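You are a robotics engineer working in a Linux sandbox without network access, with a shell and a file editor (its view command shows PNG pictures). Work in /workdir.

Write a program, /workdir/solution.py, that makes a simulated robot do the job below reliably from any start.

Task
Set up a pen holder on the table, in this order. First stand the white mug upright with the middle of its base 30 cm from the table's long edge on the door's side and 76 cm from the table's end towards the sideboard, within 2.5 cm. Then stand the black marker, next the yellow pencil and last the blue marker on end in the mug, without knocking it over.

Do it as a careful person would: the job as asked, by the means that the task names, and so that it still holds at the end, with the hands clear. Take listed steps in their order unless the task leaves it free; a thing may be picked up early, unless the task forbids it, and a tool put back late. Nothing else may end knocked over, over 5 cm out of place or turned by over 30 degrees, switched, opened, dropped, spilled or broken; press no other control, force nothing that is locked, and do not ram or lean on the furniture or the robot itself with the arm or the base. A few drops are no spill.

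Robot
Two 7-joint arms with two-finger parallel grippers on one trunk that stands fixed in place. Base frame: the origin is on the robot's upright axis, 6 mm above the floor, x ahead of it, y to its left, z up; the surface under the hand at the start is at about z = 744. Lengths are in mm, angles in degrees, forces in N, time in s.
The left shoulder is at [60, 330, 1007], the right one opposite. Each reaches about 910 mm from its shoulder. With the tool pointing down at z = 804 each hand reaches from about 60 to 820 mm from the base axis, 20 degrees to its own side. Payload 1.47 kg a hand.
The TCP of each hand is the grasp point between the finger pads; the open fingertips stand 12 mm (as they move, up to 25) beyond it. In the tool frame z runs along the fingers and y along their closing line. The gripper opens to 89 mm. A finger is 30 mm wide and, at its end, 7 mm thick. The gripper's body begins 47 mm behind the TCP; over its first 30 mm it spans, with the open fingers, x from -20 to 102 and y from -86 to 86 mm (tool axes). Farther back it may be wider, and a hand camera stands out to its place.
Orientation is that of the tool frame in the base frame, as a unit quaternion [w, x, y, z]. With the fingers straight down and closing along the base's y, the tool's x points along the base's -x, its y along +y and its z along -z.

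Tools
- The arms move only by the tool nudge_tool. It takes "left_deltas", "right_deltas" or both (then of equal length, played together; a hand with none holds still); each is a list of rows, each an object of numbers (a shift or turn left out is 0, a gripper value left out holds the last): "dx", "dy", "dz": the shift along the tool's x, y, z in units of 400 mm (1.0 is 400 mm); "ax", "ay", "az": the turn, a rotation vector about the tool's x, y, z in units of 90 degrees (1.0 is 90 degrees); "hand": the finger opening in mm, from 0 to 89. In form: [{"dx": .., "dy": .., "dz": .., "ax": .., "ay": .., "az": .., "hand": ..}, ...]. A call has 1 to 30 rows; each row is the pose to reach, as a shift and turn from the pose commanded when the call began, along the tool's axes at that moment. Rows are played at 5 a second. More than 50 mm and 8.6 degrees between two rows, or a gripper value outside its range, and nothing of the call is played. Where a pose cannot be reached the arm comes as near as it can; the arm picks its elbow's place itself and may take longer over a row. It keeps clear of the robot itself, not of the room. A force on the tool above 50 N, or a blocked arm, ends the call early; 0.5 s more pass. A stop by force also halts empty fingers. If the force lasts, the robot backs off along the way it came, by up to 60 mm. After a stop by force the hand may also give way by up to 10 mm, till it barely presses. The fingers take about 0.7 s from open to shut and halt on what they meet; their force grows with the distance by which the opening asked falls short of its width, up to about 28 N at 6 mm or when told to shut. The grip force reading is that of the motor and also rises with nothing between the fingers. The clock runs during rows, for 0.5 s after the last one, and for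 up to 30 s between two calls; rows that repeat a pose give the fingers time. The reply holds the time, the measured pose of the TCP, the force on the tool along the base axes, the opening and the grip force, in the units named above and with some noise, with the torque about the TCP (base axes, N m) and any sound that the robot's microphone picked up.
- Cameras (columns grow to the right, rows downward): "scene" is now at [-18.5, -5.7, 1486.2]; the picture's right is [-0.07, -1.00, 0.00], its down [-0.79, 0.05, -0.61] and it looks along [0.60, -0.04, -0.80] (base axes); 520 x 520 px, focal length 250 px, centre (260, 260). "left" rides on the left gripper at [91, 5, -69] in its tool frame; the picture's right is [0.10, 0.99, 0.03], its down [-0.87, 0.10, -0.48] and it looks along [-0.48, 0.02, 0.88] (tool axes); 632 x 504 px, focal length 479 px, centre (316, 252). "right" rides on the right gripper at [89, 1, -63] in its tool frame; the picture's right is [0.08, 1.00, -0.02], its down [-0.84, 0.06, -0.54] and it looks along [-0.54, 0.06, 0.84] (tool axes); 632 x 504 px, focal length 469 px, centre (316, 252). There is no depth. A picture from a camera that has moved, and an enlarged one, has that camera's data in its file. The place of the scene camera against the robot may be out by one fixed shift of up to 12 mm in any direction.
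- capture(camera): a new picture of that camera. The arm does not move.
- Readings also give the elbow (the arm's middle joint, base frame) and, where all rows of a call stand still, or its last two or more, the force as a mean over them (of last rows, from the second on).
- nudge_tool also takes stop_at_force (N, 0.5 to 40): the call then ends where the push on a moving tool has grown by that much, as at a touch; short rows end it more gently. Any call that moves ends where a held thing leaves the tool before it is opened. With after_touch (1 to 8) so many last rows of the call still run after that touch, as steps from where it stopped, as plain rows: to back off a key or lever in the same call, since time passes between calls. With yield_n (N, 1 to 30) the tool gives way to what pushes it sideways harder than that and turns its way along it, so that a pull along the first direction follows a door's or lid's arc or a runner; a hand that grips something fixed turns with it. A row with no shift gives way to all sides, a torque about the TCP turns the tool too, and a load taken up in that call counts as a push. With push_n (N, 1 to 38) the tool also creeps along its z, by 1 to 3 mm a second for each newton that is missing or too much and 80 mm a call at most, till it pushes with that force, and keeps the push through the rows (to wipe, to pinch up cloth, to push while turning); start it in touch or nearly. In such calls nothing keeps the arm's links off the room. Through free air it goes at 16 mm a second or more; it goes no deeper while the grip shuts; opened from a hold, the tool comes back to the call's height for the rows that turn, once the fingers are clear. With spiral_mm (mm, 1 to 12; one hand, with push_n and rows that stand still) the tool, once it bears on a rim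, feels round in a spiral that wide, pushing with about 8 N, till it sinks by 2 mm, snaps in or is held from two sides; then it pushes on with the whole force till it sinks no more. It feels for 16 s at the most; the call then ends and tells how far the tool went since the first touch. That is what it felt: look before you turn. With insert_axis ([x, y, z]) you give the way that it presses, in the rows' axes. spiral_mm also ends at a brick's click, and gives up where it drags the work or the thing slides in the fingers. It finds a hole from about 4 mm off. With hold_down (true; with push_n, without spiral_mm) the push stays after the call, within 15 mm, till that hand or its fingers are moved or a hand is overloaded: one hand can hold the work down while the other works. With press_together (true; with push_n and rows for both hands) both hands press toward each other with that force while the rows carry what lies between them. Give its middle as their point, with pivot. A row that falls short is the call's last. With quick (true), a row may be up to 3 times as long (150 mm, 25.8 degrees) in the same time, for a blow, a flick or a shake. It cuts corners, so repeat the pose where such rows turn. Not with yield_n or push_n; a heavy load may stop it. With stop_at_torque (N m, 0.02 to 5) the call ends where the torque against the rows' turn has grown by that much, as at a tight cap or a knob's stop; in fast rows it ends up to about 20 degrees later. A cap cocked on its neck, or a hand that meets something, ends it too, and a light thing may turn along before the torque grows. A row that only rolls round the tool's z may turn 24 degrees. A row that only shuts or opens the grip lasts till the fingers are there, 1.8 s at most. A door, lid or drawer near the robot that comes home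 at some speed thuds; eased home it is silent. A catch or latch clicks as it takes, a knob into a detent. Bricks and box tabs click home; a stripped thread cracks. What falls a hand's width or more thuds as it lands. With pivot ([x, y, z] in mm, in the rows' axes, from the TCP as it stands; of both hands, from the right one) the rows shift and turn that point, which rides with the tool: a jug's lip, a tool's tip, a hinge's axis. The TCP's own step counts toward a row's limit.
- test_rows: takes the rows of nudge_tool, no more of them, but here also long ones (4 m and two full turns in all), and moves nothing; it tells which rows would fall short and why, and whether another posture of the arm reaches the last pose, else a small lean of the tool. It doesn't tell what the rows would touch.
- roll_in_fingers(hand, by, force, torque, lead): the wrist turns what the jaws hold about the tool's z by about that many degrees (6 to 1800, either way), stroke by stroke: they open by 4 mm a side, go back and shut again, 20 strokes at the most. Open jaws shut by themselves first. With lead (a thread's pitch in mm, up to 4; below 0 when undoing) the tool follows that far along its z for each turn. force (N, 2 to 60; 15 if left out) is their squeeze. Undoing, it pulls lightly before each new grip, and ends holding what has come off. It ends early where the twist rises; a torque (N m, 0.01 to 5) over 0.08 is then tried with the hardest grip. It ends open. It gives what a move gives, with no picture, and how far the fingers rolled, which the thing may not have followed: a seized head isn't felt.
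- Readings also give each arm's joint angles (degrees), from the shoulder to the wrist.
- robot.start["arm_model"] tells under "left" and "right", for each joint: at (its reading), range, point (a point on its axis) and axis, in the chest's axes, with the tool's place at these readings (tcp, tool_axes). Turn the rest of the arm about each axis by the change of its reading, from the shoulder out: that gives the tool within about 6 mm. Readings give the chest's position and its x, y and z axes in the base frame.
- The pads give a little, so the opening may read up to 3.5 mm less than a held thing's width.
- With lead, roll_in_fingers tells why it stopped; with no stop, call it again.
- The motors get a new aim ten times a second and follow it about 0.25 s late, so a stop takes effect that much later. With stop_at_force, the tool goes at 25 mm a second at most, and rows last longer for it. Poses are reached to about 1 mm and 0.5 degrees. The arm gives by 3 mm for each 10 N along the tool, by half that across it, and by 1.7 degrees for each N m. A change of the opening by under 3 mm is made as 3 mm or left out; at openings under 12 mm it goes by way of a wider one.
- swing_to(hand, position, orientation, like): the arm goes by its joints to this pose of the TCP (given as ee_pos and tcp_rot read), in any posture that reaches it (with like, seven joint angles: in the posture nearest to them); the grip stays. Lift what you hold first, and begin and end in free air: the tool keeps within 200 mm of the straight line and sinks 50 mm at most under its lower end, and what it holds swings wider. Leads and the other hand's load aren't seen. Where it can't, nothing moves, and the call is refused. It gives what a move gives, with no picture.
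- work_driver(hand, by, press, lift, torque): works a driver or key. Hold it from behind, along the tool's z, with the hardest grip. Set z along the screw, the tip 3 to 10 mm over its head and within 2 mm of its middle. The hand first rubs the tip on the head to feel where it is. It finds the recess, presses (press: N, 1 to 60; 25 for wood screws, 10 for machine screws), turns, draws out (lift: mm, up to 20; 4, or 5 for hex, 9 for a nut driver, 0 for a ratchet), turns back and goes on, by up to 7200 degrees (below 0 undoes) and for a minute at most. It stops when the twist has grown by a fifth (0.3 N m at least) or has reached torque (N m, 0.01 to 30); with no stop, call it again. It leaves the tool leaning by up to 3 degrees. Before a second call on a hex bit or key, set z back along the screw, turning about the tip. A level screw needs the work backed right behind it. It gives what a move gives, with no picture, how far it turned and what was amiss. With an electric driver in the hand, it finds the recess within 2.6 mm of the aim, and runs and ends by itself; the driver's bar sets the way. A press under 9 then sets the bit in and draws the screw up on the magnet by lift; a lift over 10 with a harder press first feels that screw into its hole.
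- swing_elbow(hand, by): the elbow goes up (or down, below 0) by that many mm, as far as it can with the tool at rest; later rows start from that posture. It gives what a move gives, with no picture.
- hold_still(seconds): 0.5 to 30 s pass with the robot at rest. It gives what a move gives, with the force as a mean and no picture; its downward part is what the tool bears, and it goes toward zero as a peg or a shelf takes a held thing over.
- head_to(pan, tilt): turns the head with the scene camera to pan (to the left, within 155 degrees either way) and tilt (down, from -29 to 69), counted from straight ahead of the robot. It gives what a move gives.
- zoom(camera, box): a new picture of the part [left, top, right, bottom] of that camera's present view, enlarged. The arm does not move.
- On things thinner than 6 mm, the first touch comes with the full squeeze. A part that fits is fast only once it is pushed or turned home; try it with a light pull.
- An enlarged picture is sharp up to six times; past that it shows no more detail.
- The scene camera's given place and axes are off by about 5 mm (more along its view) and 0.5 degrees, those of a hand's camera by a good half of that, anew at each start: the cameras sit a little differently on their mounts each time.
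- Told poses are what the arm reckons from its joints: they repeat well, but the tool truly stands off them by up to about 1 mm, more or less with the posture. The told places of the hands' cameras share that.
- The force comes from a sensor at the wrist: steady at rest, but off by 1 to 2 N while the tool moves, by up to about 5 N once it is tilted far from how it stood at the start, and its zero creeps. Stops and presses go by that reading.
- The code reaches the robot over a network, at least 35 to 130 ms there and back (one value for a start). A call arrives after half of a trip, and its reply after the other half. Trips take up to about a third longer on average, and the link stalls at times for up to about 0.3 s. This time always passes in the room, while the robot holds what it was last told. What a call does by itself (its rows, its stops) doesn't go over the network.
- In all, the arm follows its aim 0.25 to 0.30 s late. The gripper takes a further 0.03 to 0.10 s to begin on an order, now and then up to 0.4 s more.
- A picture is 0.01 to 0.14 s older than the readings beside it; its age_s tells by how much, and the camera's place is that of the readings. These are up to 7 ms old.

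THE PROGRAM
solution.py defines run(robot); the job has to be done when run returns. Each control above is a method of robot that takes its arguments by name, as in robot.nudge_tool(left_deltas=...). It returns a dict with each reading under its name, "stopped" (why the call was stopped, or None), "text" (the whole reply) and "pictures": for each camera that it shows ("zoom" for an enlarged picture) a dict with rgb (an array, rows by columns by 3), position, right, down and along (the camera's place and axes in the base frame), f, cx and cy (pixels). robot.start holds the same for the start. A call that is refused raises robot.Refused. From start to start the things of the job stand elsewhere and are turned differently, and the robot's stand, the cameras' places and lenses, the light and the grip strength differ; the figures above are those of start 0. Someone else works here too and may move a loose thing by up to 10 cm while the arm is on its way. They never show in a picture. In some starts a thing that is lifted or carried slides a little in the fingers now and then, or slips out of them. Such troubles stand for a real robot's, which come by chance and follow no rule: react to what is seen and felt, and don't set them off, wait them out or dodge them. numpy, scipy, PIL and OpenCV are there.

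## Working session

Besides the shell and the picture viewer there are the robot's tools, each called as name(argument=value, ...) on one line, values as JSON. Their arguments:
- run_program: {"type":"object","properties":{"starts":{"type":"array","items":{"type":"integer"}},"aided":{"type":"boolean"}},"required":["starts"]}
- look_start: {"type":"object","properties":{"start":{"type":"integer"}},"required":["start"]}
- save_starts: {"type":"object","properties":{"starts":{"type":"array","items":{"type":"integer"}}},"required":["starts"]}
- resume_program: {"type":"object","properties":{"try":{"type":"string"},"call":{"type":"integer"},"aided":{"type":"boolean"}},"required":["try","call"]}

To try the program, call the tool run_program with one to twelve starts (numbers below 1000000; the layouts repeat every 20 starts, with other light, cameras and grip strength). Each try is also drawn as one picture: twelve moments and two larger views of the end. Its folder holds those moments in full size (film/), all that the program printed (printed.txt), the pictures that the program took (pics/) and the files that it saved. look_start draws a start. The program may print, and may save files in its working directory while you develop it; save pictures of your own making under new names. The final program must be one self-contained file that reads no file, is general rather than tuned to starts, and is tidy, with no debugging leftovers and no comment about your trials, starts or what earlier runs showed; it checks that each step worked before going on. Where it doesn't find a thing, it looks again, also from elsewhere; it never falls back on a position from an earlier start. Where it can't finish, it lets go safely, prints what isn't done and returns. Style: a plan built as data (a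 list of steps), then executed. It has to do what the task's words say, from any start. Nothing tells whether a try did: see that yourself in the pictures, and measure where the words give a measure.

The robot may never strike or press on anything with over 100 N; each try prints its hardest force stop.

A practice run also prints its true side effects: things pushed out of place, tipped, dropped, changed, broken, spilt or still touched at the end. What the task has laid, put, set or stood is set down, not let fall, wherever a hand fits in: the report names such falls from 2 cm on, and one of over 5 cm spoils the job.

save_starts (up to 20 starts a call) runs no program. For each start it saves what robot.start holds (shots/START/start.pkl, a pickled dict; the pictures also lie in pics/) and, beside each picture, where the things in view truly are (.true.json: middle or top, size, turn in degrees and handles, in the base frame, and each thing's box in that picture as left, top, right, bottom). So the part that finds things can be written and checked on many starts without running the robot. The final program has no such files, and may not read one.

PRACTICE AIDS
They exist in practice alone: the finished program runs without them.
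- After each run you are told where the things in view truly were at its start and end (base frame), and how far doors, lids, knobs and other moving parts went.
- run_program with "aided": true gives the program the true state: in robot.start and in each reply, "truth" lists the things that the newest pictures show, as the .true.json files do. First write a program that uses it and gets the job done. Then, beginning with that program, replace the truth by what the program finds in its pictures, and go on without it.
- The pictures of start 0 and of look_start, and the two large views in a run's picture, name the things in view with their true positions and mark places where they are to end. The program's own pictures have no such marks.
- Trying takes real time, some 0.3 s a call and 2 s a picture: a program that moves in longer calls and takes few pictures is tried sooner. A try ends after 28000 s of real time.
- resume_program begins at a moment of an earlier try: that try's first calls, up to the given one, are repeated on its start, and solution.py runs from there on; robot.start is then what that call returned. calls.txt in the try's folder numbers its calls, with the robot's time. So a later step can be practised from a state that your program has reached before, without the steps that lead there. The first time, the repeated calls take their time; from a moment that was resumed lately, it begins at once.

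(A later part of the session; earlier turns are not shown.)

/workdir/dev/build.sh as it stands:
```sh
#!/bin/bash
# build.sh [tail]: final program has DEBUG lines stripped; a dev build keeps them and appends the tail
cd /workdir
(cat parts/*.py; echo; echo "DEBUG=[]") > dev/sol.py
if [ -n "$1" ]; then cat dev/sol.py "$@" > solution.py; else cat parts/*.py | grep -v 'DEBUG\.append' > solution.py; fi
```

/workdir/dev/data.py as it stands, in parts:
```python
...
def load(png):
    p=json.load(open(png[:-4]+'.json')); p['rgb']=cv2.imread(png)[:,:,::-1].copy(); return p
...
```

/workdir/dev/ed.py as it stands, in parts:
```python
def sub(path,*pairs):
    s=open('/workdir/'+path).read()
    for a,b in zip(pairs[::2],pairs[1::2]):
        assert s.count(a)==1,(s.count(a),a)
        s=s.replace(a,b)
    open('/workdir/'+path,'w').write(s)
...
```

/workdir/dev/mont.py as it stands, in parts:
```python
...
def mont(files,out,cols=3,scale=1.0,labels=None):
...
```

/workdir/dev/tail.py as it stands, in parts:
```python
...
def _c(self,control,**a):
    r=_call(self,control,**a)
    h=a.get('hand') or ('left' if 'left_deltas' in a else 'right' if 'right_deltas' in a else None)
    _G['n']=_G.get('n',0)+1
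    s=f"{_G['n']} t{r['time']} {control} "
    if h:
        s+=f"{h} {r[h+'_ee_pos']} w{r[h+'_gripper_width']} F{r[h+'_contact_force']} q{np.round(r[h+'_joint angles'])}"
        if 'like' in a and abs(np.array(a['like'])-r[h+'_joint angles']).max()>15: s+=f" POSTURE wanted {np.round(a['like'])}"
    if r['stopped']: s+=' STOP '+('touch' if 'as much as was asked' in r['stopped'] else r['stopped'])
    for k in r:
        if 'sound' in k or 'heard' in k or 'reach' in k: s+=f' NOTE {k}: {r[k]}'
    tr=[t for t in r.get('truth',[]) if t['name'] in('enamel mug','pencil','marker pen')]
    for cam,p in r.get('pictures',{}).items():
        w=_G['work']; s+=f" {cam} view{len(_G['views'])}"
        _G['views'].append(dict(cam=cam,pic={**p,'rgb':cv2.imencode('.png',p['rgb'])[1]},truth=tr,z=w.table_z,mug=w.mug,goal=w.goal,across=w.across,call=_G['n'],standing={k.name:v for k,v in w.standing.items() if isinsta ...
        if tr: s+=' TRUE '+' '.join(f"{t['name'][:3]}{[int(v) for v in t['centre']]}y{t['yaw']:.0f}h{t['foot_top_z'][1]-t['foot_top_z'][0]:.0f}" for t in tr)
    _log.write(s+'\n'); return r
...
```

```bash
cd /workdir && cat parts/4_steps.py parts/5_plan.py; cat dev/ed.py dev/data.py dev/mont.py
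```

```text
# ---------------------------------------------------------------- the table

def measure_corner(work, views):
    found = find_table_corner(views, work.table_z)
    if found is None:
        return False
    corner, work.across = found
    work.goal = corner + FROM_EDGE * work.across + FROM_END * np.cross(UP, work.across)
    work.clutter = Clutter(corner, work.across)
    return True


def bare_spot(work, around, spread, room):
    """The point near `around` with the most bare table round it, of which `room` is enough."""
    posts = work.posts()
    span = np.linspace(-spread, spread, 11)
    spots = grid(around, work.across, span, np.cross(UP, work.across), span).reshape(-1, 3)

    def merit(spot):
        from_edge = FROM_EDGE + (spot - work.goal) @ work.across
        return min(gap(np.r_[spot, 0][None], posts), from_edge, room) - 0.05 * norm(spot - around)

    return max(spots, key=merit)


def feel_table(work, hand):
    """Finds the table's height by touching a bare spot with the fingertips."""
    around = work.goal - 100 * work.across
    work.note_clutter(work.look_at(hand, around, height=400))
    spot = bare_spot(work, around, 90, 130) + FINGERTIP * UP
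    axes = tool_axes(azimuth_of(spot - hand.chain.points[0]), 0)
    postures = hand.chain.postures(spot + 100 * UP, axes)
    if not postures:
        raise Setback("no bare spot of the table is within reach")
    hand.grip(20)
    work.travel(hand, min(postures, key=Chain.strain))
    if (hand.glide(spot + TABLE_HEIGHT_SPREAD * UP, axes, stop_at_force=4)
            or not hand.glide(spot - TABLE_HEIGHT_SPREAD * UP, axes, 1.5, TOUCH_FORCE + 1)):
        raise Setback("the table was not felt at a likely height")
    work.table_z = hand.place[2] - FINGERTIP
    hand.glide(spot + 100 * UP, axes)


def measure_table(work):
    """Finds the table's height, its near edge and its right end, and so the mug's place."""
    work.link.call("head_to", pan=0, tilt=52)
    views = [work.look_at(work.nearest_hand((0, y)), work.on_table(430, y), height=420)
             for y in (40, -720)]
    spare_points = [(400, -300), (500, -850), (480, -600), (400, 300)]
    while not measure_corner(work, views):
        if not spare_points:
            raise Setback("the table's edges are not to be seen")
        point = work.on_table(*spare_points.pop(0))
        views.append(work.look_at(work.nearest_hand(point), point, height=420))
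    feel_table(work, work.nearest_hand(work.goal))
    if not measure_corner(work, views):
        raise Setback("the table's edges are not to be seen")


# ---------------------------------------------------------------- the mug

MUG_OPENING = 32.0
MUG_TOLERANCE = 10.0


def look_at_mug(work, hand):
    """Measures the mug from above, where it was last known to be; gives the view or None."""
    for _ in range(3):
        expected = work.mug
        view = work.look_at(hand, expected)
        work.mug = find_mug(view, expected, 150)
        if work.mug is None:
            break
        if norm(work.mug - expected) < 35:
            work.handle = find_handle(view, work.mug)
            work.clutter.erase(work.mug, work.mug, MUG_OUTER + 15)
            work.note_clutter(view)
            return view
    work.mug = work.handle = None
    return None


def locate_mug(work, hand=None):
    """Measures the mug, searching for it if need be."""
    view = None if work.mug is None else look_at_mug(work, hand or work.nearest_hand(work.mug))
    if view is None:
        work.mug, views = work.search("mug", find_mug)
        for seen in views:
            work.note_clutter(seen)
        view = look_at_mug(work, hand or work.nearest_hand(work.mug))
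    if view is None:
        raise Setback("the mug is not where it was seen")
    return view


def plan_mug_grip(work):
    """A pinch of the rim that suits both places: hand, posture above it, pose, and the turn."""
    clutter = work.clutter_posts()
    own = np.vstack([work.mug_posts()[-3:], work.pen_posts()])
    best, best_merit = None, -np.inf
    for hand, bearing, side, slant in product(work.hands, range(-60, 61, 20), (90, -90), (12, 24, 36)):
        shoulder = hand.chain.points[0]
        heading = azimuth_of(work.mug - shoulder) + bearing
        axes = tool_axes(heading, slant)
        offset = (MUG_LIP - 1) * level(heading + side) + (MUG_HEIGHT - 12) * UP - 8 * axes[:, 2]
        picks = hand.chain.postures(work.mug + offset, axes)
        if not picks:
            continue
        pick = min(picks, key=Chain.strain)
        above = hand.chain.solve(work.mug + offset + 70 * UP, axes, pick)
        room = gap(hand.body(pick, MUG_OPENING), np.vstack([clutter, own]))
        for twist in (0, 25, -25) if above is not None else ():
            put = hand.chain.solve(work.goal + turn(UP, twist) @ offset + 70 * UP, turn(UP, twist) @ axes, pick)
            if put is None:
                continue
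            handle = work.goal + (HANDLE_REACH - 10) * level(work.handle + twist) + 40 * UP
            balls = np.vstack([hand.body(put, MUG_OPENING) - [0, 0, 70, 0], [*handle, 10]])
            merit = (min(room, 20) + min(gap(balls, clutter), 20) - Chain.strain(pick) - Chain.strain(put)
                     - 0.15 * abs(slant - 22) - 0.03 * abs(twist) - 0.02 * abs(bearing))
            if merit > best_merit:
                best, best_merit = (hand, above, offset, axes, turn(UP, twist)), merit
                DEBUG.append(("muggrip", hand.name, bearing, side, slant, twist, room, merit))
    if best is None:
        raise Setback("the mug is out of reach")
    return best


def plan_mug_way(work, twist):
    """A point to carry the mug by, and the height that this way needs."""
    posts = work.clutter_posts()
    shape = [(np.zeros(3), MUG_OUTER)]
    shape += [(spin @ level(work.handle) * (HANDLE_REACH - 12), 12) for spin in (np.eye(3), twist)]
    sideways = unit(np.cross(UP, work.goal - work.mug))
    ways = []
    for detour in range(-150, 151, 30):
        via = (work.mug + work.goal) / 2 + detour * sideways
        if detour and (work.goal - via) @ work.across > FROM_EDGE - 90:
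            continue
        track = np.vstack([np.linspace(work.mug, via, 12), np.linspace(via, work.goal, 12)])
        height = 0.0
        for offset, radius in shape:
            beside = norm((track + offset)[:, None, :2] - posts[None, :, :2]).min(axis=0) - posts[:, 3]
            height = max(height, (posts[beside < radius + 10, 2] - work.table_z).max(initial=0))
        ways.append((height + 0.05 * abs(detour), via, max(30.0, height + 18)))
    return min(ways, key=lambda way: way[0])[1:]


def set_down(hand, place, axes, opening):
    """Lowers the load towards `place` until it bears on something, and lets go."""
    if not hand.glide(place + 12 * UP, axes, 3.0, TOUCH_FORCE):
        hand.glide(place - 12 * UP, axes, 1.5, TOUCH_FORCE)
    hand.grip(opening)
    hand.load = None


def move_mug(work):
    hand, above, offset, axes, twist = plan_mug_grip(work)
    via, height = plan_mug_way(work, twist)
    DEBUG.append(("mugway", via, height))
    work.park(work.other(hand))
    hand.grip(MUG_OPENING)
    work.travel(hand, above)
    mug = find_mug(hand.look(), work.mug, 30)
    if mug is None or norm(mug - work.mug) > 14:
        raise Setback("the mug has been moved")
    hand.glide(mug + offset + 40 * UP, axes, 15.0)
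    if hand.glide(mug + offset, axes, 4.0, TOUCH_FORCE):
        raise Setback("the fingers met something at the mug's rim")
    hand.grip(0)
    hand.load = Load("mug", axes.T @ -offset, axes.T @ (MUG_HEIGHT * UP - offset), MUG_OUTER)
    for point, spin, step in ((mug, np.eye(3), 8.0), (via, np.eye(3), 16.0), (work.goal, twist, 16.0)):
        check_hold(hand)
        stopped = hand.glide(point + spin @ offset + height * UP, spin @ axes, step)
        work.mug = at_height(hand.place + hand.axes @ hand.load.foot, work.table_z)
        check_hold(hand)
        if stopped:
            raise Setback("the mug met something on its way")
    set_down(hand, work.goal + twist @ offset, twist @ axes, MUG_OPENING)
    hand.glide(hand.place + 70 * UP, step=15.0)


def place_mug(work):
    """Stands the mug on its place, unless it is there, and sees that it is."""
    locate_mug(work)
    if norm(work.mug - work.goal) > MUG_TOLERANCE:
        work.note_clutter(work.look_at(work.nearest_hand(work.mug), (work.mug + 2 * work.goal) / 3, 400))
        move_mug(work)
        locate_mug(work)
    if norm(work.mug - work.goal) > MUG_TOLERANCE:
        raise Setback("the mug stands beside its place")


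# ---------------------------------------------------------------- the pens

# The centre of the rounded fingertip corner that is lowest in a slanted grip, and its radius.
FINGER_CORNER = np.array([-13.0, 0.0, FINGERTIP - 2])
CORNER_RADIUS = 2.5
GRIP_FROM_TOP = 22.0


def pen_opening(pen):
    return 2 * pen.radius + 18


def pen_ends(pen, pose):
    return pose.middle - pose.to_head * pen.length / 2, pose.middle + pose.to_head * pen.length / 2


def pinch_place(work, pen, pose, to_foot, axes):
    """Where the tool is when its fingertips touch the table beside the pen's top end."""
    spot = pose.middle - to_foot * (pen.length / 2 - GRIP_FROM_TOP)
    return at_height(spot, work.table_z + CORNER_RADIUS) - axes @ FINGER_CORNER


def plan_pen_grip(work, pen, pose, hands):
    """A grip near one end of a lying pen: hand, posture above it, sign of the foot, and slant."""
    work.clutter.erase(*pen_ends(pen, pose), pen.radius + 9)
    posts = work.posts()
    best, best_merit = None, -np.inf
    for hand, sign, slant in product(hands, (1, -1), (15, 27, 40)):
        axes = tool_axes(azimuth_of(sign * pose.to_head), slant)
        place = pinch_place(work, pen, pose, sign * pose.to_head, axes)
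        for pick in hand.chain.postures(place, axes):
            above = hand.chain.solve(place + 100 * UP, axes, pick)
            if above is None:
                continue
            room = gap(hand.body(pick, pen_opening(pen)), posts)
            merit = (min(room, 20) + 2 * min(room, 5) - max(Chain.strain(pick), Chain.strain(above))
                     - 0.4 * abs(slant - 27) + 0.01 * hand.side * place[1])
            if merit > best_merit:
                best, best_merit = (hand, above, sign, slant), merit
                DEBUG.append(("pengrip", hand.name, sign, slant, room, merit, pick.round()))
    if best is None:
        raise Setback(f"the {pen.name} is out of reach")
    return best


def look_at_pen(work, hand, pen, pose):
    """Measures a lying pen from above, following it if it has been moved."""
    for _ in range(3):
        expected = at_height(pose.middle, work.table_z)
        view = work.look_at(hand, expected, height=360)
        pose = find_pen(view, pen, expected, 140)
        if pose is None:
            break
        if norm(pose.middle - expected) < 50:
            work.note_clutter(view)
            return pose
    raise Setback(f"the {pen.name} is not where it was seen")


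def pick_pen(work, hand, pen, pose):
    hand, above, sign, slant = plan_pen_grip(work, pen, pose, [hand])
    hand.grip(pen_opening(pen))
    work.travel(hand, above)
    for height in (30, 10):
        pose = track_pen(hand.look(), pen, pose)
        if pose is None:
            raise Setback(f"the {pen.name} has been moved")
        axes = tool_axes(azimuth_of(sign * pose.to_head), slant)
        place = pinch_place(work, pen, pose, sign * pose.to_head, axes)
        if hand.glide(place + height * UP, axes, 5.0, TOUCH_FORCE):
            raise Setback(f"the hand met something above the {pen.name}")
    hand.glide(place - 4 * UP, axes, 1.2, TOUCH_FORCE)
    DEBUG.append(("touch", hand.place - place))
    if hand.place[2] > place[2] + 3.5:
        raise Setback(f"the fingers did not get down beside the {pen.name}")
    hand.grip(0)
    top, foot = ((end - hand.place) @ hand.axes * [1, 0, 1] for end in pen_ends(pen, pose)[::sign])
    hand.load = Load(pen.name, foot, top, pen.radius)
    check_hold(hand)
    DEBUG.append(("held", hand.look()))
    hand.glide(place + 45 * UP, axes, 10.0)
    check_hold(hand)


def stance(work, pen, side, lean):
    """The foot of a pen that leans on the mug's rim at azimuth `side`, and the turn from upright."""
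    from_middle = MUG_INNER - pen.radius - RIM_GAP - (MUG_HEIGHT - MUG_FLOOR) * np.tan(np.radians(lean))
    return work.mug + from_middle * level(side) + MUG_FLOOR * UP, turn(level(side + 90), lean)


RIM_GAP = 1.5
LEAN = {BLACK_MARKER: 10, PENCIL: 8, BLUE_MARKER: 10}
SIDE = {BLACK_MARKER: 0, PENCIL: -90, BLUE_MARKER: 180}


def plan_insertion(work, hand, pen):
    """The tool's pose with the pen standing in the mug, and the posture high above that."""
    to_foot = unit(hand.load.foot - hand.load.top)
    slant = np.degrees(np.arctan2(to_foot[2], to_foot[0]))
    fixed = np.vstack([work.clutter_posts(), work.mug_posts()])
    pens = work.pen_posts()
    foot, tilt = stance(work, pen, SIDE[pen], LEAN[pen])
    best, best_merit = None, -np.inf
    for heading in range(-120, 121, 15):
        axes = tilt @ tool_axes(heading + 180, slant - 90)
        place = foot - axes @ hand.load.foot
        for down in hand.chain.postures(place, axes):
            above = hand.chain.solve(place + 110 * UP, axes, down)
            if above is None:
                continue
            body = hand.body(down, pen_opening(pen))
            room = min(gap(body, fixed), (body[:, 2] - body[:, 3]).min() - work.table_z - 20)
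            merit = (min(room, 15) + 2 * min(room, 3) + min(gap(body, pens), 20)
                     - max(Chain.strain(down), Chain.strain(above)) - 0.01 * abs(above - hand.joints).max())
            if merit > best_merit:
                best, best_merit = (above, place, axes), merit
                DEBUG.append(("insert", heading, room, gap(body, pens), merit, down.round()))
    if best is None:
        raise Setback(f"the {pen.name} cannot be turned upright over the mug")
    return best


def insert_pen(work, hand, pen):
    above, place, axes = plan_insertion(work, hand, pen)
    work.travel(hand, above)
    DEBUG.append(("held", hand.look()))
    hand.glide(place + 95 * UP, axes, 10.0)
    if not hand.glide(place + 10 * UP, axes, 3.0, 2.0):
        hand.glide(place - 10 * UP, axes, 1.2, 2.0)
    check_hold(hand)
    DEBUG.append(("floor", hand.place - place))
    if hand.place[2] > place[2] + 15:
        raise Setback(f"the {pen.name} met something above the mug's floor")
    work.standing[pen] = [hand.place + hand.axes @ end for end in (hand.load.foot, hand.load.top)]
    hand.grip(2 * pen.radius + 10)
    hand.load = None
    back = -level(azimuth_of(axes[:, 2]))
    hand.glide(hand.place + 45 * back + 20 * UP, step=8.0)
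    hand.glide(hand.place + 20 * back + 80 * UP)


def stand_pen(work, pen):
    pose, views = work.search(pen.name, lambda view, point, reach: find_pen(view, pen, point, reach))
    for view in views:
        work.note_clutter(view)
    hand = plan_pen_grip(work, pen, pose, work.hands)[0]
    locate_mug(work, hand)
    pick_pen(work, hand, pen, look_at_pen(work, hand, pen, pose))
    insert_pen(work, hand, pen)
    DEBUG.append(("inmug", locate_mug(work, hand), work.look_at(hand, work.mug + 60 * UP, 240, 200 * level(180 - 50 * hand.side))))


def free_hands(work):
    for hand in work.hands:
        if hand.place[2] < work.table_z + 150:
            if hand.load is None:
                hand.grip(max(hand.opening, 25))
            hand.glide(hand.place + 100 * UP, step=12.0)


# ---------------------------------------------------------------- the plan

@dataclass(frozen=True)
class Step:
    aim: str
    action: Callable
    arguments: tuple = ()
    attempts: int = 5


PLAN = [
    Step("measure the table", measure_table, attempts=3),
    Step("stand the mug on its place", place_mug),
    *(Step(f"stand the {pen.name} in the mug", stand_pen, (pen,)) for pen in PENS),
]


def carry_out(work, step):
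    """Tries a step until it has worked; tells whether it did."""
    for _ in range(step.attempts):
        try:
            step.action(work, *step.arguments)
            return True
        except Setback as setback:
            print(f"{step.aim}: {setback}")
            free_hands(work)
    return False


def run(robot):
    work = Workplace(robot)
    for index, step in enumerate(PLAN):
        if not carry_out(work, step):
            print("Not done:", "; ".join(left.aim for left in PLAN[index:]))
            break
    work.park(*work.hands)
def sub(path,*pairs):
    s=open('/workdir/'+path).read()
    for a,b in zip(pairs[::2],pairs[1::2]):
        assert s.count(a)==1,(s.count(a),a)
        s=s.replace(a,b)
    open('/workdir/'+path,'w').write(s)
def redef(path,start,end,new):
    s=open('/workdir/'+path).read()
    assert s.count(start)==1,(s.count(start),start)
    a=s.index(start); b=s.index(end,a+1) if end else len(s)
    open('/workdir/'+path,'w').write(s[:a]+new+s[b:])
import json,glob,os,numpy as np,cv2
def load(png):
    p=json.load(open(png[:-4]+'.json')); p['rgb']=cv2.imread(png)[:,:,::-1].copy(); return p
def truth(s):
    T=json.load(open(f'/workdir/shots/{s%20}/pics/000_scene.true.json'))['things']
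    hv=lambda a:np.array([np.cos(np.radians(a)),np.sin(np.radians(a)),0])
    top=T[1]; z=top['top'][2]; ac=hv(top['yaw']+90)
    d=dict(z=z,across=ac,along=hv(top['yaw']),goal=np.array(top['top'])-165*ac,mug=np.r_[T[0]['centre'][:2],z]-16*hv(T[0]['yaw']),handle=T[0]['yaw'])
    for n,t in zip(('black marker','yellow pencil','blue marker'),T[2:5]): d[n]=(np.array(t['centre']),t['yaw'])
    return d
def show(v,c,az,a,b,st):
    from sol import grid,level
    im=v.colours(grid(np.array(c,float),level(az-90),np.arange(-b,b,st),level(az),np.arange(-a,a,st)))
    return np.clip(np.exp(np.nan_to_num(im))-12,0,255).astype('u1')
import sys
from PIL import Image, ImageDraw
def mont(files,out,cols=3,scale=1.0,labels=None):
    ims=[Image.open(f).convert('RGB') if isinstance(f,str) else Image.fromarray(f) for f in files]
    ims=[i.resize((int(i.width*scale),int(i.height*scale)),Image.LANCZOS) for i in ims]
    w=max(i.width for i in ims);h=max(i.height for i in ims)
    rows=(len(ims)+cols-1)//cols
    M=Image.new('RGB',(w*cols,h*rows))
    for k,i in enumerate(ims):
        M.paste(i,((k%cols)*w,(k//cols)*h))
        l=labels[k] if labels else (files[k][-34:] if isinstance(files[k],str) else str(k))
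        ImageDraw.Draw(M).text(((k%cols)*w+3,(k//cols)*h+3),l,fill=(255,255,0))
    M.save(out)
if __name__=='__main__':
    mont(sys.argv[4:],sys.argv[1],int(sys.argv[2]),float(sys.argv[3]))
```

```bash
cd /workdir && python3 - <<'E'
import sys; sys.path.insert(0,'dev')
from ed import *
sub('dev/tail.py',"t{r['time']}","t{self.readings['time']}","read={k:v for k,v in r.items() if","read={k:v for k,v in self.readings.items() if")
E
dev/build.sh dev/tail.py
```

```text
(no output)
```

run_program(starts=[0], aided=true)

```text
start 0: the program ran to its end; ended at 334 s after 198 calls; force stops 0; side effects: none; picture: runs/009_start0/film.png
truly, at the start (base frame, mm): enamel mug middle [486.0, -273.0, 784.0], turned -11.0 degrees; table top top [807.0, -67.0, 744.0], turned -92.0 degrees; marker pen middle [429.0, 256.0, 753.0], turned -33.0 degrees; pencil middle [486.0, -23.0, 748.0], turned 0.0 degrees; marker pen middle [363.0, -284.0, 753.0], turned -100.0 degrees
truly, at the end (base frame, mm): enamel mug middle [660.0, -69.0, 784.0], turned -12.0 degrees; table top top [807.0, -67.0, 744.0], turned -92.0 degrees; marker pen middle [673.0, -66.0, 816.0], turned -179.0 degrees; pencil middle [648.0, -101.0, 834.0], turned 90.0 degrees; marker pen middle [617.0, -59.0, 815.0], turned 156.0 degrees; ruler middle [413.0, -566.0, 746.0], turned -72.0 degrees; lid middle [625.0, -770.0, 954.0], turned -55.0 degrees; water bottle middle [625.0, -770.0, 851.0], turned -55.0 degrees
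truly, parts that move: dial turns from 0 (shut) to 355 (open) degrees: 0 at the start, 0 to 0 on the way, 0 at the end; lighter trigger slides from 0 (shut) to 8 (open) mm: -0 at the start, -0 to -0 on the way, -0 at the end; lighter gas slide slides from 0 (shut) to 12 (open) mm: 0.1 at the start, 0.1 to 0.1 on the way, 0.1 at the end; red strip turns from 0 (shut) to -41 (open) degrees: -0.2 at the start, -0.2 to -0.2 on the way, -0.2 at the end; red strip turns from 0 (shut) to -41 (open) degrees: -0.3 at the start, -0.3 to -0.3 on the way, -0.3 at the end; red strip turns from 0 (shut) to -41 (open) degrees: 0.1 at the start, 0.1 to 0.1 on the way, 0.1 at the end; red strip turns from 0 (shut) to -41 (open) degrees: -0.2 at the start, -0.2 to -0.2 on the way, -0.2 at the end; red strip turns from 0 (shut) to -41 (open) degrees: -0.2 at the start, -0.2 to -0.2 on the way, -0.2 at the end
stand the mug on its place: the mug has been moved
```

View /workdir/runs/009_start0/film.png

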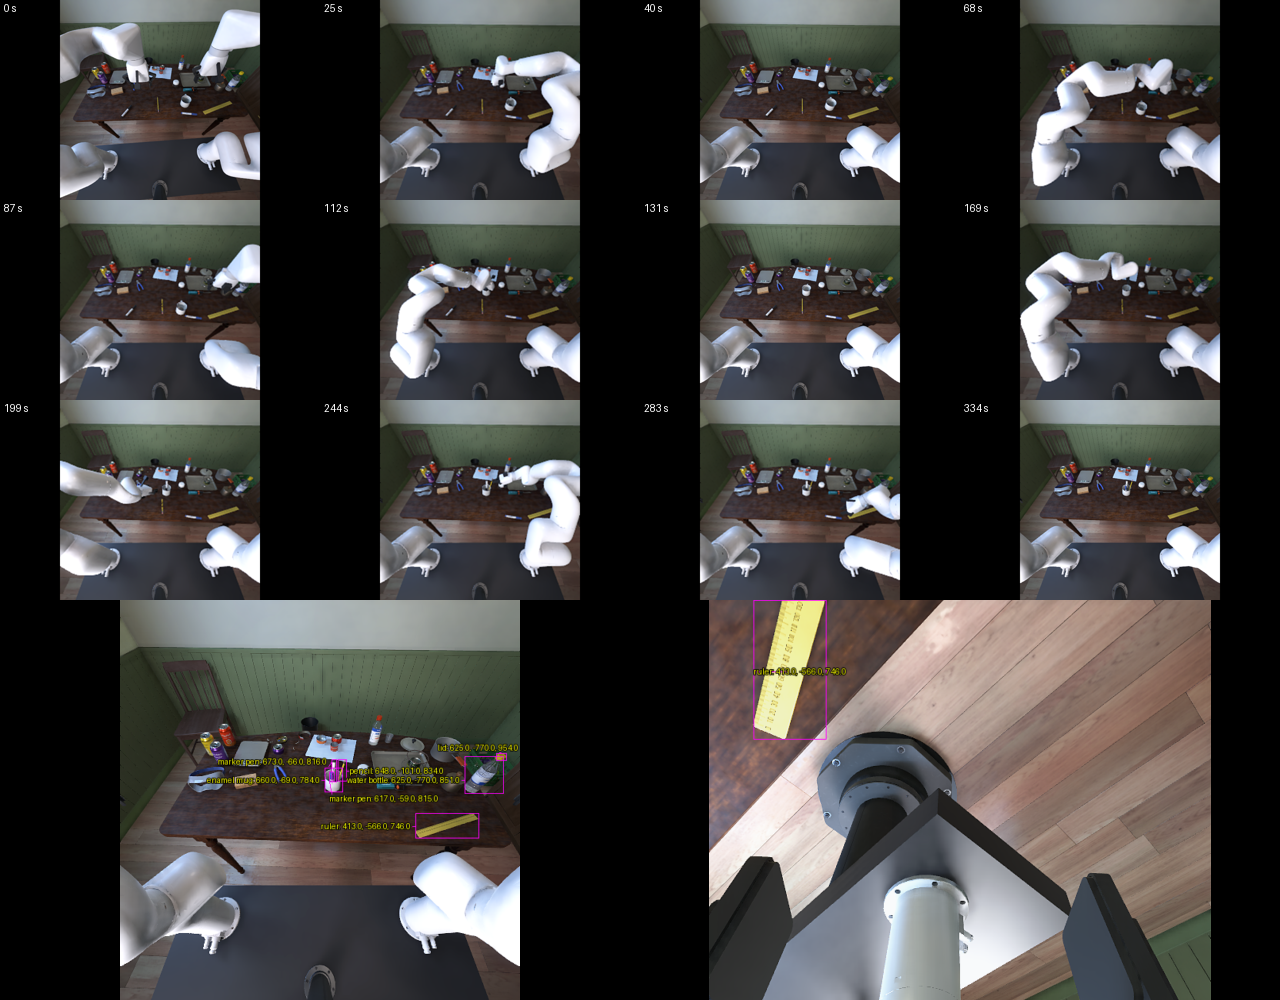

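```bash
cd /workdir/runs/009_start0 && ls . && grep -v -E '^  (bar|cap|mug |pencil|muggrip|pengrip|insert|best)' log.txt | cut -c1-170 | head -110
```

```text
calls.txt
film
film.png
log.txt
pics
printed.txt
solution.py
views.pkl
1 t1.2 head_to 
  route right 0 2 35 284.96
2 t4.0 swing_to right [325.1, -438.9, 1094.9] w88.8 F[0.0, -0.2, 0.0] q[-22. -40.   0. 131.  -1.  85. -87.]
3 t6.5 swing_to right [279.5, -600.3, 1057.6] w88.8 F[0.0, 0.1, 0.1] q[-52. -25.   1. 126.   0.  79.  -1.]
  route left 0 2 35 294.63
4 t8.6 swing_to left [388.2, 79.1, 1085.1] w88.8 F[0.3, 0.0, -0.1] q[ 36. -21.   0. 122.   3.  69. -77.]
5 t10.8 swing_to left [390.4, 85.8, 1070.9] w88.8 F[-0.1, 0.4, -0.2] q[ 35. -29.  -0. 134.   4.  55. -10.]
6 t10.8 capture  left view0 TRUE ena[486, -273, 784]y-11h80 mar[429, 256, 753]y-33h18 pen[486, -23, 748]y0h8 mar[363, -284, 753]y-100h18
  route left 0 2 35 284.96
7 t12.5 swing_to left [335.7, 343.2, 1064.6] w88.8 F[-0.3, 0.0, -0.3] q[ -4. -50.  -0. 143.   1.  76.  -1.]
8 t15.1 swing_to left [280.0, 598.9, 1057.9] w88.8 F[0.1, -0.2, 0.0] q[-50. -26.  -1. 126.  -0.  79.  -0.]
  route right 0 1 35 283.79
9 t16.6 swing_to right [400.1, -673.0, 1073.1] w88.8 F[0.5, -0.8, 0.0] q[-45. -18.  -0. 127.   1.  46.   5.]
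10 t16.6 capture  right view1 TRUE ena[486, -273, 784]y-11h80 mar[429, 256, 753]y-33h18 pen[486, -23, 748]y0h8 mar[363, -284, 753]y-100h18
  route right 0 2 35 275.34
11 t19.3 swing_to right [447.3, -373.6, 1063.5] w88.8 F[0.2, -0.4, -0.1] q[ -7. -37.   0. 143.   0.  49.   6.]
12 t21.0 swing_to right [493.4, -73.7, 1053.4] w88.8 F[-0.5, 0.4, -0.5] q[ 29. -13.   1. 126.   1.  43.   4.]
13 t21.0 capture  right view2 TRUE ena[486, -273, 784]y-11h80 mar[429, 256, 753]y-33h18 pen[486, -23, 748]y0h8 mar[363, -284, 753]y-100h18
14 t23.1 nudge_tool right [494.4, -75.0, 1053.3] w19.5 F[-0.3, 0.0, -0.4] q[ 29. -13.   1. 126.   2.  43.   4.]
  route right 0 1 35 100.00
15 t24.8 swing_to right [596.9, -149.5, 873.0] w19.5 F[0.2, -0.1, -0.2] q[ 18.  24.   0. 101.   0.  55.   0.]
16 t28.5 nudge_tool right [597.1, -148.5, 797.5] w19.5 F[0.1, 0.0, -0.1] q[ 18.  30.   0. 105.  -0.  44.   0.]
17 t32.9 nudge_tool right [597.6, -148.4, 770.3] w19.5 F[0.0, 0.0, 0.2] q[ 18.  34.   0. 105.  -0.  42.   0.] STOP touch
18 t34.6 nudge_tool right [596.7, -149.2, 873.6] w19.5 F[0.1, -0.1, 0.0] q[ 18.  24.   1. 102.  -0.  55.   0.]
  route right 0 2 35 121.56
19 t37.3 swing_to right [437.9, -374.8, 964.0] w19.5 F[0.3, -0.1, 0.0] q[ -7. -17.   0. 135.  -0.  62.   9.]
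20 t39.8 swing_to right [280.6, -599.3, 1055.5] w19.5 F[0.2, -0.1, 0.0] q[-51. -26.   0. 127.   0.  79.  -1.]
21 t39.8 capture  scene view3 TRUE ena[486, -273, 784]y-11h80 mar[429, 256, 753]y-33h18 pen[486, -23, 748]y0h8 mar[363, -284, 753]y-100h18
22 t39.8 zoom  zoom view4 TRUE ena[486, -273, 784]y-11h80 mar[429, 256, 753]y-33h18 pen[486, -23, 748]y0h8 mar[363, -284, 753]y-100h18
23 t39.8 zoom  zoom view5 TRUE ena[486, -273, 784]y-11h80 mar[429, 256, 753]y-33h18 pen[486, -23, 748]y0h8 mar[363, -284, 753]y-100h18
24 t39.8 zoom  zoom view6 TRUE ena[486, -273, 784]y-11h80 mar[429, 256, 753]y-33h18 pen[486, -23, 748]y0h8 mar[363, -284, 753]y-100h18
  route right 0 2 35 127.57
25 t43.5 swing_to right [350.9, -433.1, 1017.5] w19.5 F[0.3, -0.4, 0.0] q[-20. -45.  -0. 149.   0.  63.   3.]
26 t45.0 swing_to right [422.1, -267.2, 980.8] w19.5 F[0.0, 0.1, -0.2] q[  9. -39.   0. 158.   1.  36.   5.]
27 t46.8 nudge_tool right [422.4, -267.1, 980.9] w88.8 F[-0.1, -0.4, -0.3] q[  9. -39.   0. 158.   1.  36.   5.]
28 t46.8 capture  right view7 TRUE ena[486, -273, 784]y-11h80 mar[429, 256, 753]y-33h18 pen[486, -23, 748]y0h8 mar[363, -284, 753]y-100h18
  route right 0 1 35 137.04
29 t49.1 swing_to right [534.7, -140.3, 1050.9] w88.8 F[-0.4, 0.3, -0.5] q[ 21. -12.   1. 125.   2.  42.   4.]
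30 t49.1 capture  right view8 TRUE ena[486, -273, 784]y-11h80 mar[429, 256, 753]y-33h18 pen[486, -23, 748]y0h8 mar[363, -284, 753]y-100h18
  mugway [ 560.  -166.2  745.3] 30.00
  route right 0 2 35 199.84
31 t53.6 swing_to right [407.1, -371.1, 1053.0] w88.8 F[0.2, -0.4, -0.1] q[ -6. -36.   0. 138.  -1.  65.  11.]
32 t56.1 swing_to right [280.3, -599.1, 1055.9] w88.8 F[0.2, -0.3, 0.0] q[-50. -26.  -1. 127.  -0.  79.  -0.]
33 t58.6 nudge_tool left [280.5, 600.4, 1058.0] w31.9 F[-0.1, 0.0, 0.3] q[-50. -25.  -1. 126.  -0.  79.  -0.]
  route left 0 3 35 40.66
34 t60.7 swing_to left [332.7, 302.6, 1001.7] w31.9 F[0.0, 0.2, -0.3] q[  8. -48.   1. 152.  -4.  70.  25.]
35 t63.1 swing_to left [385.7, 6.9, 945.9] w31.9 F[0.0, 0.5, -0.1] q[ 46. -10.   1. 135. -12.  41.  36.]
36 t65.0 swing_to left [438.7, -291.5, 889.2] w31.9 F[0.2, 0.4, -0.5] q[58. 39.  1. 83. -3. 34.  6.]
37 t65.0 capture  left view9 TRUE ena[459, -216, 784]y-9h80 mar[429, 256, 753]y-33h18 pen[486, -23, 748]y0h8 mar[363, -284, 753]y-100h18
!! stand the mug on its place: the mug has been moved
38 t68.4 nudge_tool left [438.7, -292.2, 990.6] w31.9 F[0.0, 0.4, -0.2] q[58. 34.  2. 74. -3. 48.  5.]
  route left 0 3 35 149.91
39 t70.4 swing_to left [385.3, 5.2, 1012.3] w31.9 F[0.2, 0.2, 0.0] q[ 47. -14.   1. 128. -10.  52.  33.]
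40 t72.8 swing_to left [332.8, 301.1, 1033.4] w31.9 F[-0.1, 0.1, 0.1] q[ 10. -48.  -0. 146.  -4.  75.  25.]
41 t74.9 swing_to left [279.6, 599.7, 1055.4] w31.9 F[0.1, 0.3, 0.2] q[-51. -26.  -0. 127.   0.  79.  -1.]
  route right 0 2 35 127.50
42 t77.2 swing_to right [349.4, -434.4, 1017.9] w88.8 F[0.0, -0.5, -0.1] q[-20. -45.  -0. 149.  -0.  63.   3.]
43 t78.6 swing_to right [418.9, -269.0, 980.9] w88.8 F[-0.2, 0.3, -0.2] q[  9. -40.   1. 158.   1.  37.   5.]
44 t78.6 capture  right view10 TRUE ena[445, -185, 784]y-8h80 mar[429, 256, 753]y-33h18 pen[486, -23, 748]y0h8 mar[363, -284, 753]y-100h18
  route right 0 1 35 127.27
45 t80.3 swing_to right [379.6, -197.2, 980.6] w88.8 F[-0.3, -0.2, -0.2] q[ 22. -45.   1. 161.   1.  39.   5.]
46 t80.3 capture  right view11 TRUE ena[445, -185, 784]y-8h80 mar[429, 256, 753]y-33h18 pen[486, -23, 748]y0h8 mar[363, -284, 753]y-100h18
  route right 0 1 35 138.76
47 t82.7 swing_to right [522.1, -114.2, 1051.1] w88.8 F[-0.2, 0.2, -0.4] q[ 23. -12.   2. 125.   2.  42.   4.]
48 t82.7 capture  right view12 TRUE ena[445, -185, 784]y-8h80 mar[429, 256, 753]y-33h18 pen[486, -23, 748]y0h8 mar[363, -284, 753]y-100h18
  mugway [ 539.8 -122.7  745.3] 30.00
  route right 0 2 35 198.83
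49 t87.3 swing_to right [400.4, -358.0, 1052.7] w88.8 F[-0.2, -0.4, 0.1] q[ -4. -37.   0. 139.  -2.  66.  12.]
50 t89.8 swing_to right [280.8, -599.1, 1055.6] w88.8 F[-0.1, 0.1, -0.1] q[-51. -25.   0. 127.   0.  79.  -1.]
  route left 0 3 35 40.68
51 t92.7 swing_to left [322.5, 327.6, 1000.7] w31.9 F[0.2, 0.3, -0.3] q[  6. -49.   1. 152.  -8.  73.  34.]
52 t94.3 swing_to left [365.3, 54.5, 945.9] w31.9 F[-0.2, -0.2, -0.3] q[ 46. -15.   2. 140. -20.  49.  57.]
53 t96.0 swing_to left [408.4, -216.2, 890.9] w31.9 F[-0.1, 0.1, -0.2] q[ 59.  26.   1. 103. -20.  31.  41.]
54 t96.0 capture  left view13 TRUE ena[445, -185, 784]y-8h80 mar[429, 256, 753]y-33h18 pen[486, -23, 748]y0h8 mar[363, -284, 753]y-100h18
55 t97.5 nudge_tool left [407.0, -219.3, 860.8] w31.9 F[0.0, 0.4, -0.1] q[ 60.  28.  -1. 105. -22.  26.  44.]
56 t100.3 nudge_tool left [406.8, -218.9, 820.1] w31.9 F[0.0, 0.1, -0.2] q[ 60.  33.  -2. 105. -24.  22.  45.]
57 t102.0 nudge_tool left [407.8, -218.7, 822.8] w10.5 F[0.2, 1.2, 3.0] q[ 61.  33.  -2. 104. -24.  23.  45.]
58 t103.4 nudge_tool left [405.8, -218.9, 848.0] w9.7 F[0.1, 0.1, -1.8] q[ 59.  30.  -0. 105. -22.  25.  43.]
59 t105.7 nudge_tool left [513.7, -155.5, 850.6] w9.7 F[-0.3, 0.2, -1.7] q[ 45.  32.   3. 102. -17.  24.  27.]
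60 t108.0 nudge_tool left [620.4, -92.0, 851.0] w9.7 F[0.1, 0.0, -1.7] q[ 31.  38.   7.  93. -12.  26.  11.]
61 t110.0 nudge_tool left [621.8, -91.6, 832.3] w9.7 F[0.0, 0.5, -1.5] q[ 31.  40.   7.  92. -12.  25.  12.]
62 t112.2 nudge_tool left [621.5, -91.7, 826.4] w9.7 F[0.0, -0.2, -0.2] q[ 32.  40.   6.  92. -12.  24.  12.] STOP touch
63 t113.6 nudge_tool left [621.5, -91.6, 826.4] w31.9 F[0.4, 0.3, -0.2] q[ 31.  40.   6.  93. -12.  24.  12.]
64 t115.4 nudge_tool left [621.4, -91.2, 896.8] w31.9 F[0.2, 0.2, -0.4] q[ 30.  34.   8.  91. -11.  32.  10.]
  route left 0 3 35 56.19
65 t118.0 swing_to left [507.5, 138.1, 950.6] w31.9 F[0.0, 0.0, -0.3] q[ 26.  -4.   0. 129. -13.  42.  28.]
66 t119.4 swing_to left [393.6, 368.2, 1002.9] w31.9 F[0.1, 0.0, -0.3] q[ -3. -33.   0. 143.  -6.  64.  21.]
67 t121.4 swing_to left [279.4, 599.7, 1055.7] w31.9 F[0.1, 0.0, 0.1] q[-51. -26.   0. 127.   0.  79.  -1.]
  route right 0 2 35 127.71
68 t124.1 swing_to right [436.7, -336.1, 1017.7] w88.8 F[-0.2, -0.4, -0.1] q[ -0. -30.   0. 140.  -2.  58.  16.]
69 t126.5 swing_to right [592.7, -75.7, 980.6] w88.8 F[-0.4, 0.4, -0.6] q[ 21.   7.   5. 116.   0.  32.   5.]
70 t126.5 capture  right view14 TRUE ena[658, -68, 784]y-13h80 mar[429, 256, 753]y-33h18 pen[486, -23, 748]y0h8 mar[363, -284, 753]y-100h18
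  route right 0 2 35 144.43
71 t129.4 swing_to right [436.8, -337.5, 1017.8] w88.8 F[-0.2, -0.4, -0.3] q[  0. -29.   0. 140.  -4.  58.  17.]
72 t131.3 swing_to right [280.3, -599.4, 1055.2] w88.8 F[0.0, 0.1, -0.2] q[-50. -25.  -0. 127.   0.  79.  -1.]
73 t131.3 capture  scene view15 TRUE ena[658, -68, 784]y-13h80 mar[429, 256, 753]y-33h18 pen[486, -23, 748]y0h8 mar[363, -284, 753]y-100h18
74 t131.3 zoom  zoom view16 TRUE ena[658, -68, 784]y-13h80 mar[429, 256, 753]y-33h18 pen[486, -23, 748]y0h8 mar[363, -284, 753]y-100h18
75 t131.3 zoom  zoom view17 TRUE ena[658, -68, 784]y-13h80 mar[429, 256, 753]y-33h18 pen[486, -23, 748]y0h8 mar[363, -284, 753]y-100h18
76 t131.3 zoom  zoom view18 TRUE ena[658, -68, 784]y-13h80 mar[429, 256, 753]y-33h18 pen[486, -23, 748]y0h8 mar[363, -284, 753]y-100h18
  route left 0 3 35 126.82
77 t135.1 swing_to left [387.8, 392.5, 1029.4] w31.9 F[0.1, -0.2, 0.0] q[-10. -35.  -0. 140.  -1.  68.  10.]
78 t136.5 swing_to left [495.8, 184.5, 1004.3] w31.9 F[0.0, -0.2, 0.2] q[ 19. -13.   0. 128.  -2.  51.  10.]
79 t138.0 swing_to left [603.3, -22.1, 977.8] w31.9 F[-0.6, -0.1, -0.3] q[ 32.  20.   0.  97.   3.  43. -10.]
80 t140.7 nudge_tool left [603.4, -21.7, 978.0] w88.8 F[-0.3, 0.3, -0.4] q[ 32.  20.   0.  97.   3.  43. -10.]
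81 t140.7 capture  left view19 TRUE ena[658, -68, 784]y-13h80 mar[429, 256, 753]y-33h18 pen[486, -23, 748]y0h8 mar[363, -284, 753]y-100h18
  route left 0 2 35 139.02
82 t143.8 swing_to left [491.7, 129.8, 992.7] w88.8 F[0.2, -0.2, -0.2] q[ 28. -14.  -3. 134.   0.  38.  -4.]
83 t146.1 swing_to left [378.9, 281.7, 1007.8] w88.8 F[-0.1, 0.2, -0.1] q[  7. -48.  -0. 156.   4.  52. -12.]
84 t146.1 capture  left view20 TRUE ena[658, -68, 784]y-13h80 mar[429, 256, 753]y-33h18 pen[486, -23, 748]y0h8 mar[363, -284, 753]y-100h18
85 t148.2 nudge_tool left [378.9, 281.6, 1007.7] w35.7 F[-0.3, 0.1, 0.0] q[  7. -48.   0. 156.   4.  52. -11.]
```

```bash
cd /workdir && cat > dev/vw.py <<'E'
import sys,pickle,cv2,numpy as np,glob
sys.path.insert(0,'/workdir/dev')
from mont import mont
def views(run):
    d=glob.glob(f'/workdir/runs/{run}*')[0] if '/' not in run else run
    V=pickle.load(open(d+'/views.pkl','rb'))
    for v in V: v['pic']['rgb']=cv2.imdecode(v['pic']['rgb'],1)
    return V
if __name__=='__main__':
    V=views(sys.argv[1]); ks=[int(k) for k in sys.argv[4:]]
    mont([V[k]['pic']['rgb'] for k in ks],'/tmp/v.png',int(sys.argv[2]),float(sys.argv[3]),[str(k) for k in ks])
E
grep -E '^  (held|inmug|touch|floor|track)|END|POSTURE' runs/009_start0/log.txt | cut -c1-170; grep -E '^  (pengrip|insert)' runs/009_start0/log.txt | cut -c1-150
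```

```text
  track 1.00 [-0.2 -0.3  0. ] [-0.2  0.1  0. ]
  track 1.00 [-0.  -0.1  0. ] [ 0.2 -0.1  0. ]
  touch [-0.3 -0.2 -1.4]
  held view23
  held view24
  floor [-0.3 -0.1 -1.4]
  inmug view25 view26
  track 1.00 [-0.  -1.9  0. ] False
  track 0.87 [-0.  -0.3  0. ] False
  touch [-0.1  0.5  0.2]
  held view35
  held view36
  floor [-0.1 -0.7 -3.8]
  inmug view37 view38
  track 1.00 [-0.4  0.1  0. ] [0.5 2.5 0. ]
  track 1.00 [ 0.1 -0.   0. ] [0.  0.2 0. ]
  touch [-0.1  0.2 -0.5]
  held view47
  held view48
  floor [ 0.1  0.2 -1.7]
  inmug view49 view50
END goal [646.  -60.6 745.3] mug [647.9 -66.  745.3] cpu 22
  pengrip left 1 15 213.29 24.87 [ 14.  -1.  -0. 162.  45.   7. -63.]
  pengrip left 1 27 229.83 28.23 [  14.   -1.   -0.  158.  110.    9. -127.]
  pengrip left 1 15 219.41 24.69 [ 14.  -2.  -0. 163.  45.   7. -63.]
  pengrip left 1 27 235.56 28.14 [  14.   -1.   -0.  159.  110.    9. -127.]
  insert -105 8.03 inf 28.70 [13. 78.  0. 31. 66. 88. 81.]
  insert -90 10.56 inf 34.91 [16. 55.  0. 70. 73. 67. 73.]
  insert 0 13.04 inf 37.70 [ 38.  39.  -0.  93. -87.  30. -68.]
  pengrip left 1 15 84.56 24.96 [ 44.  22.  -0. 127. -28.  22.  70.]
  pengrip left 1 27 115.11 29.76 [ 45.  21.  -0. 129. -63.  21. 104.]
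  pengrip right 1 27 110.96 29.82 [ 40.  17.  -0. 135. -70.  18. 106.]
  pengrip right 1 15 85.31 25.23 [ 40.  18.  -0. 134. -31.  19.  69.]
  pengrip right 1 27 114.76 29.89 [ 41.  17.  -0. 136. -70.  18. 107.]
  insert -75 39.13 12.88 32.27 [ 40.  55.  -0.  57. -49.  95. -56.]
  insert -60 42.37 19.92 39.34 [ 41.  40.  -0.  83. -57.  78. -53.]
  insert -45 47.60 24.94 39.43 [ 39.  30.  -0. 101. -69.  63. -50.]
  insert -30 47.90 28.95 39.43 [ 35.  22.  -0. 114. -85.  49. -45.]
  insert -15 48.02 32.67 39.47 [  30.   18.   -0.  121. -108.   37.  -37.]
  insert 60 36.92 45.60 39.48 [  5.  23.   0. 119. 104.  54.  44.]
  insert 75 35.03 41.78 39.59 [  0.  30.   0. 108.  87.  66.  46.]
  insert 90 22.13 38.09 39.70 [-2. 40.  0. 93. 74. 79. 48.]
  pengrip left 1 15 116.16 22.74 [ 59.  43.   0.  92.  17.  35. -55.]
  pengrip left 1 27 145.29 27.59 [ 58.  40.   0. 100.  43.  26. -79.]
  pengrip right -1 15 68.16 27.93 [  -3.   -5.    0.  162.   36.   26. -115.]
  pengrip right -1 27 50.74 28.92 [ -11.   -3.    0.  159.   51.   36. -137.]
  pengrip right 1 15 109.87 22.59 [ 21.   2.  -0. 151. -22.  37. 140.]
  pengrip right 1 27 138.34 25.25 [ 27.   8.  -0. 143. -28.  49. 151.]
  pengrip right -1 15 67.55 27.75 [  -3.   -7.    0.  163.   36.   26. -115.]
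  pengrip right -1 27 52.20 28.81 [ -12.   -4.    0.  161.   52.   35. -137.]
  insert -75 10.47 30.45 35.38 [ 47.  62.  -0.  56. -55. 100. -42.]
```

```bash
cd /workdir && python3 dev/vw.py 009 4 0.62 23 24 25 26 35 36 37 38 47 48 49 50
```

```text
(no output)
```

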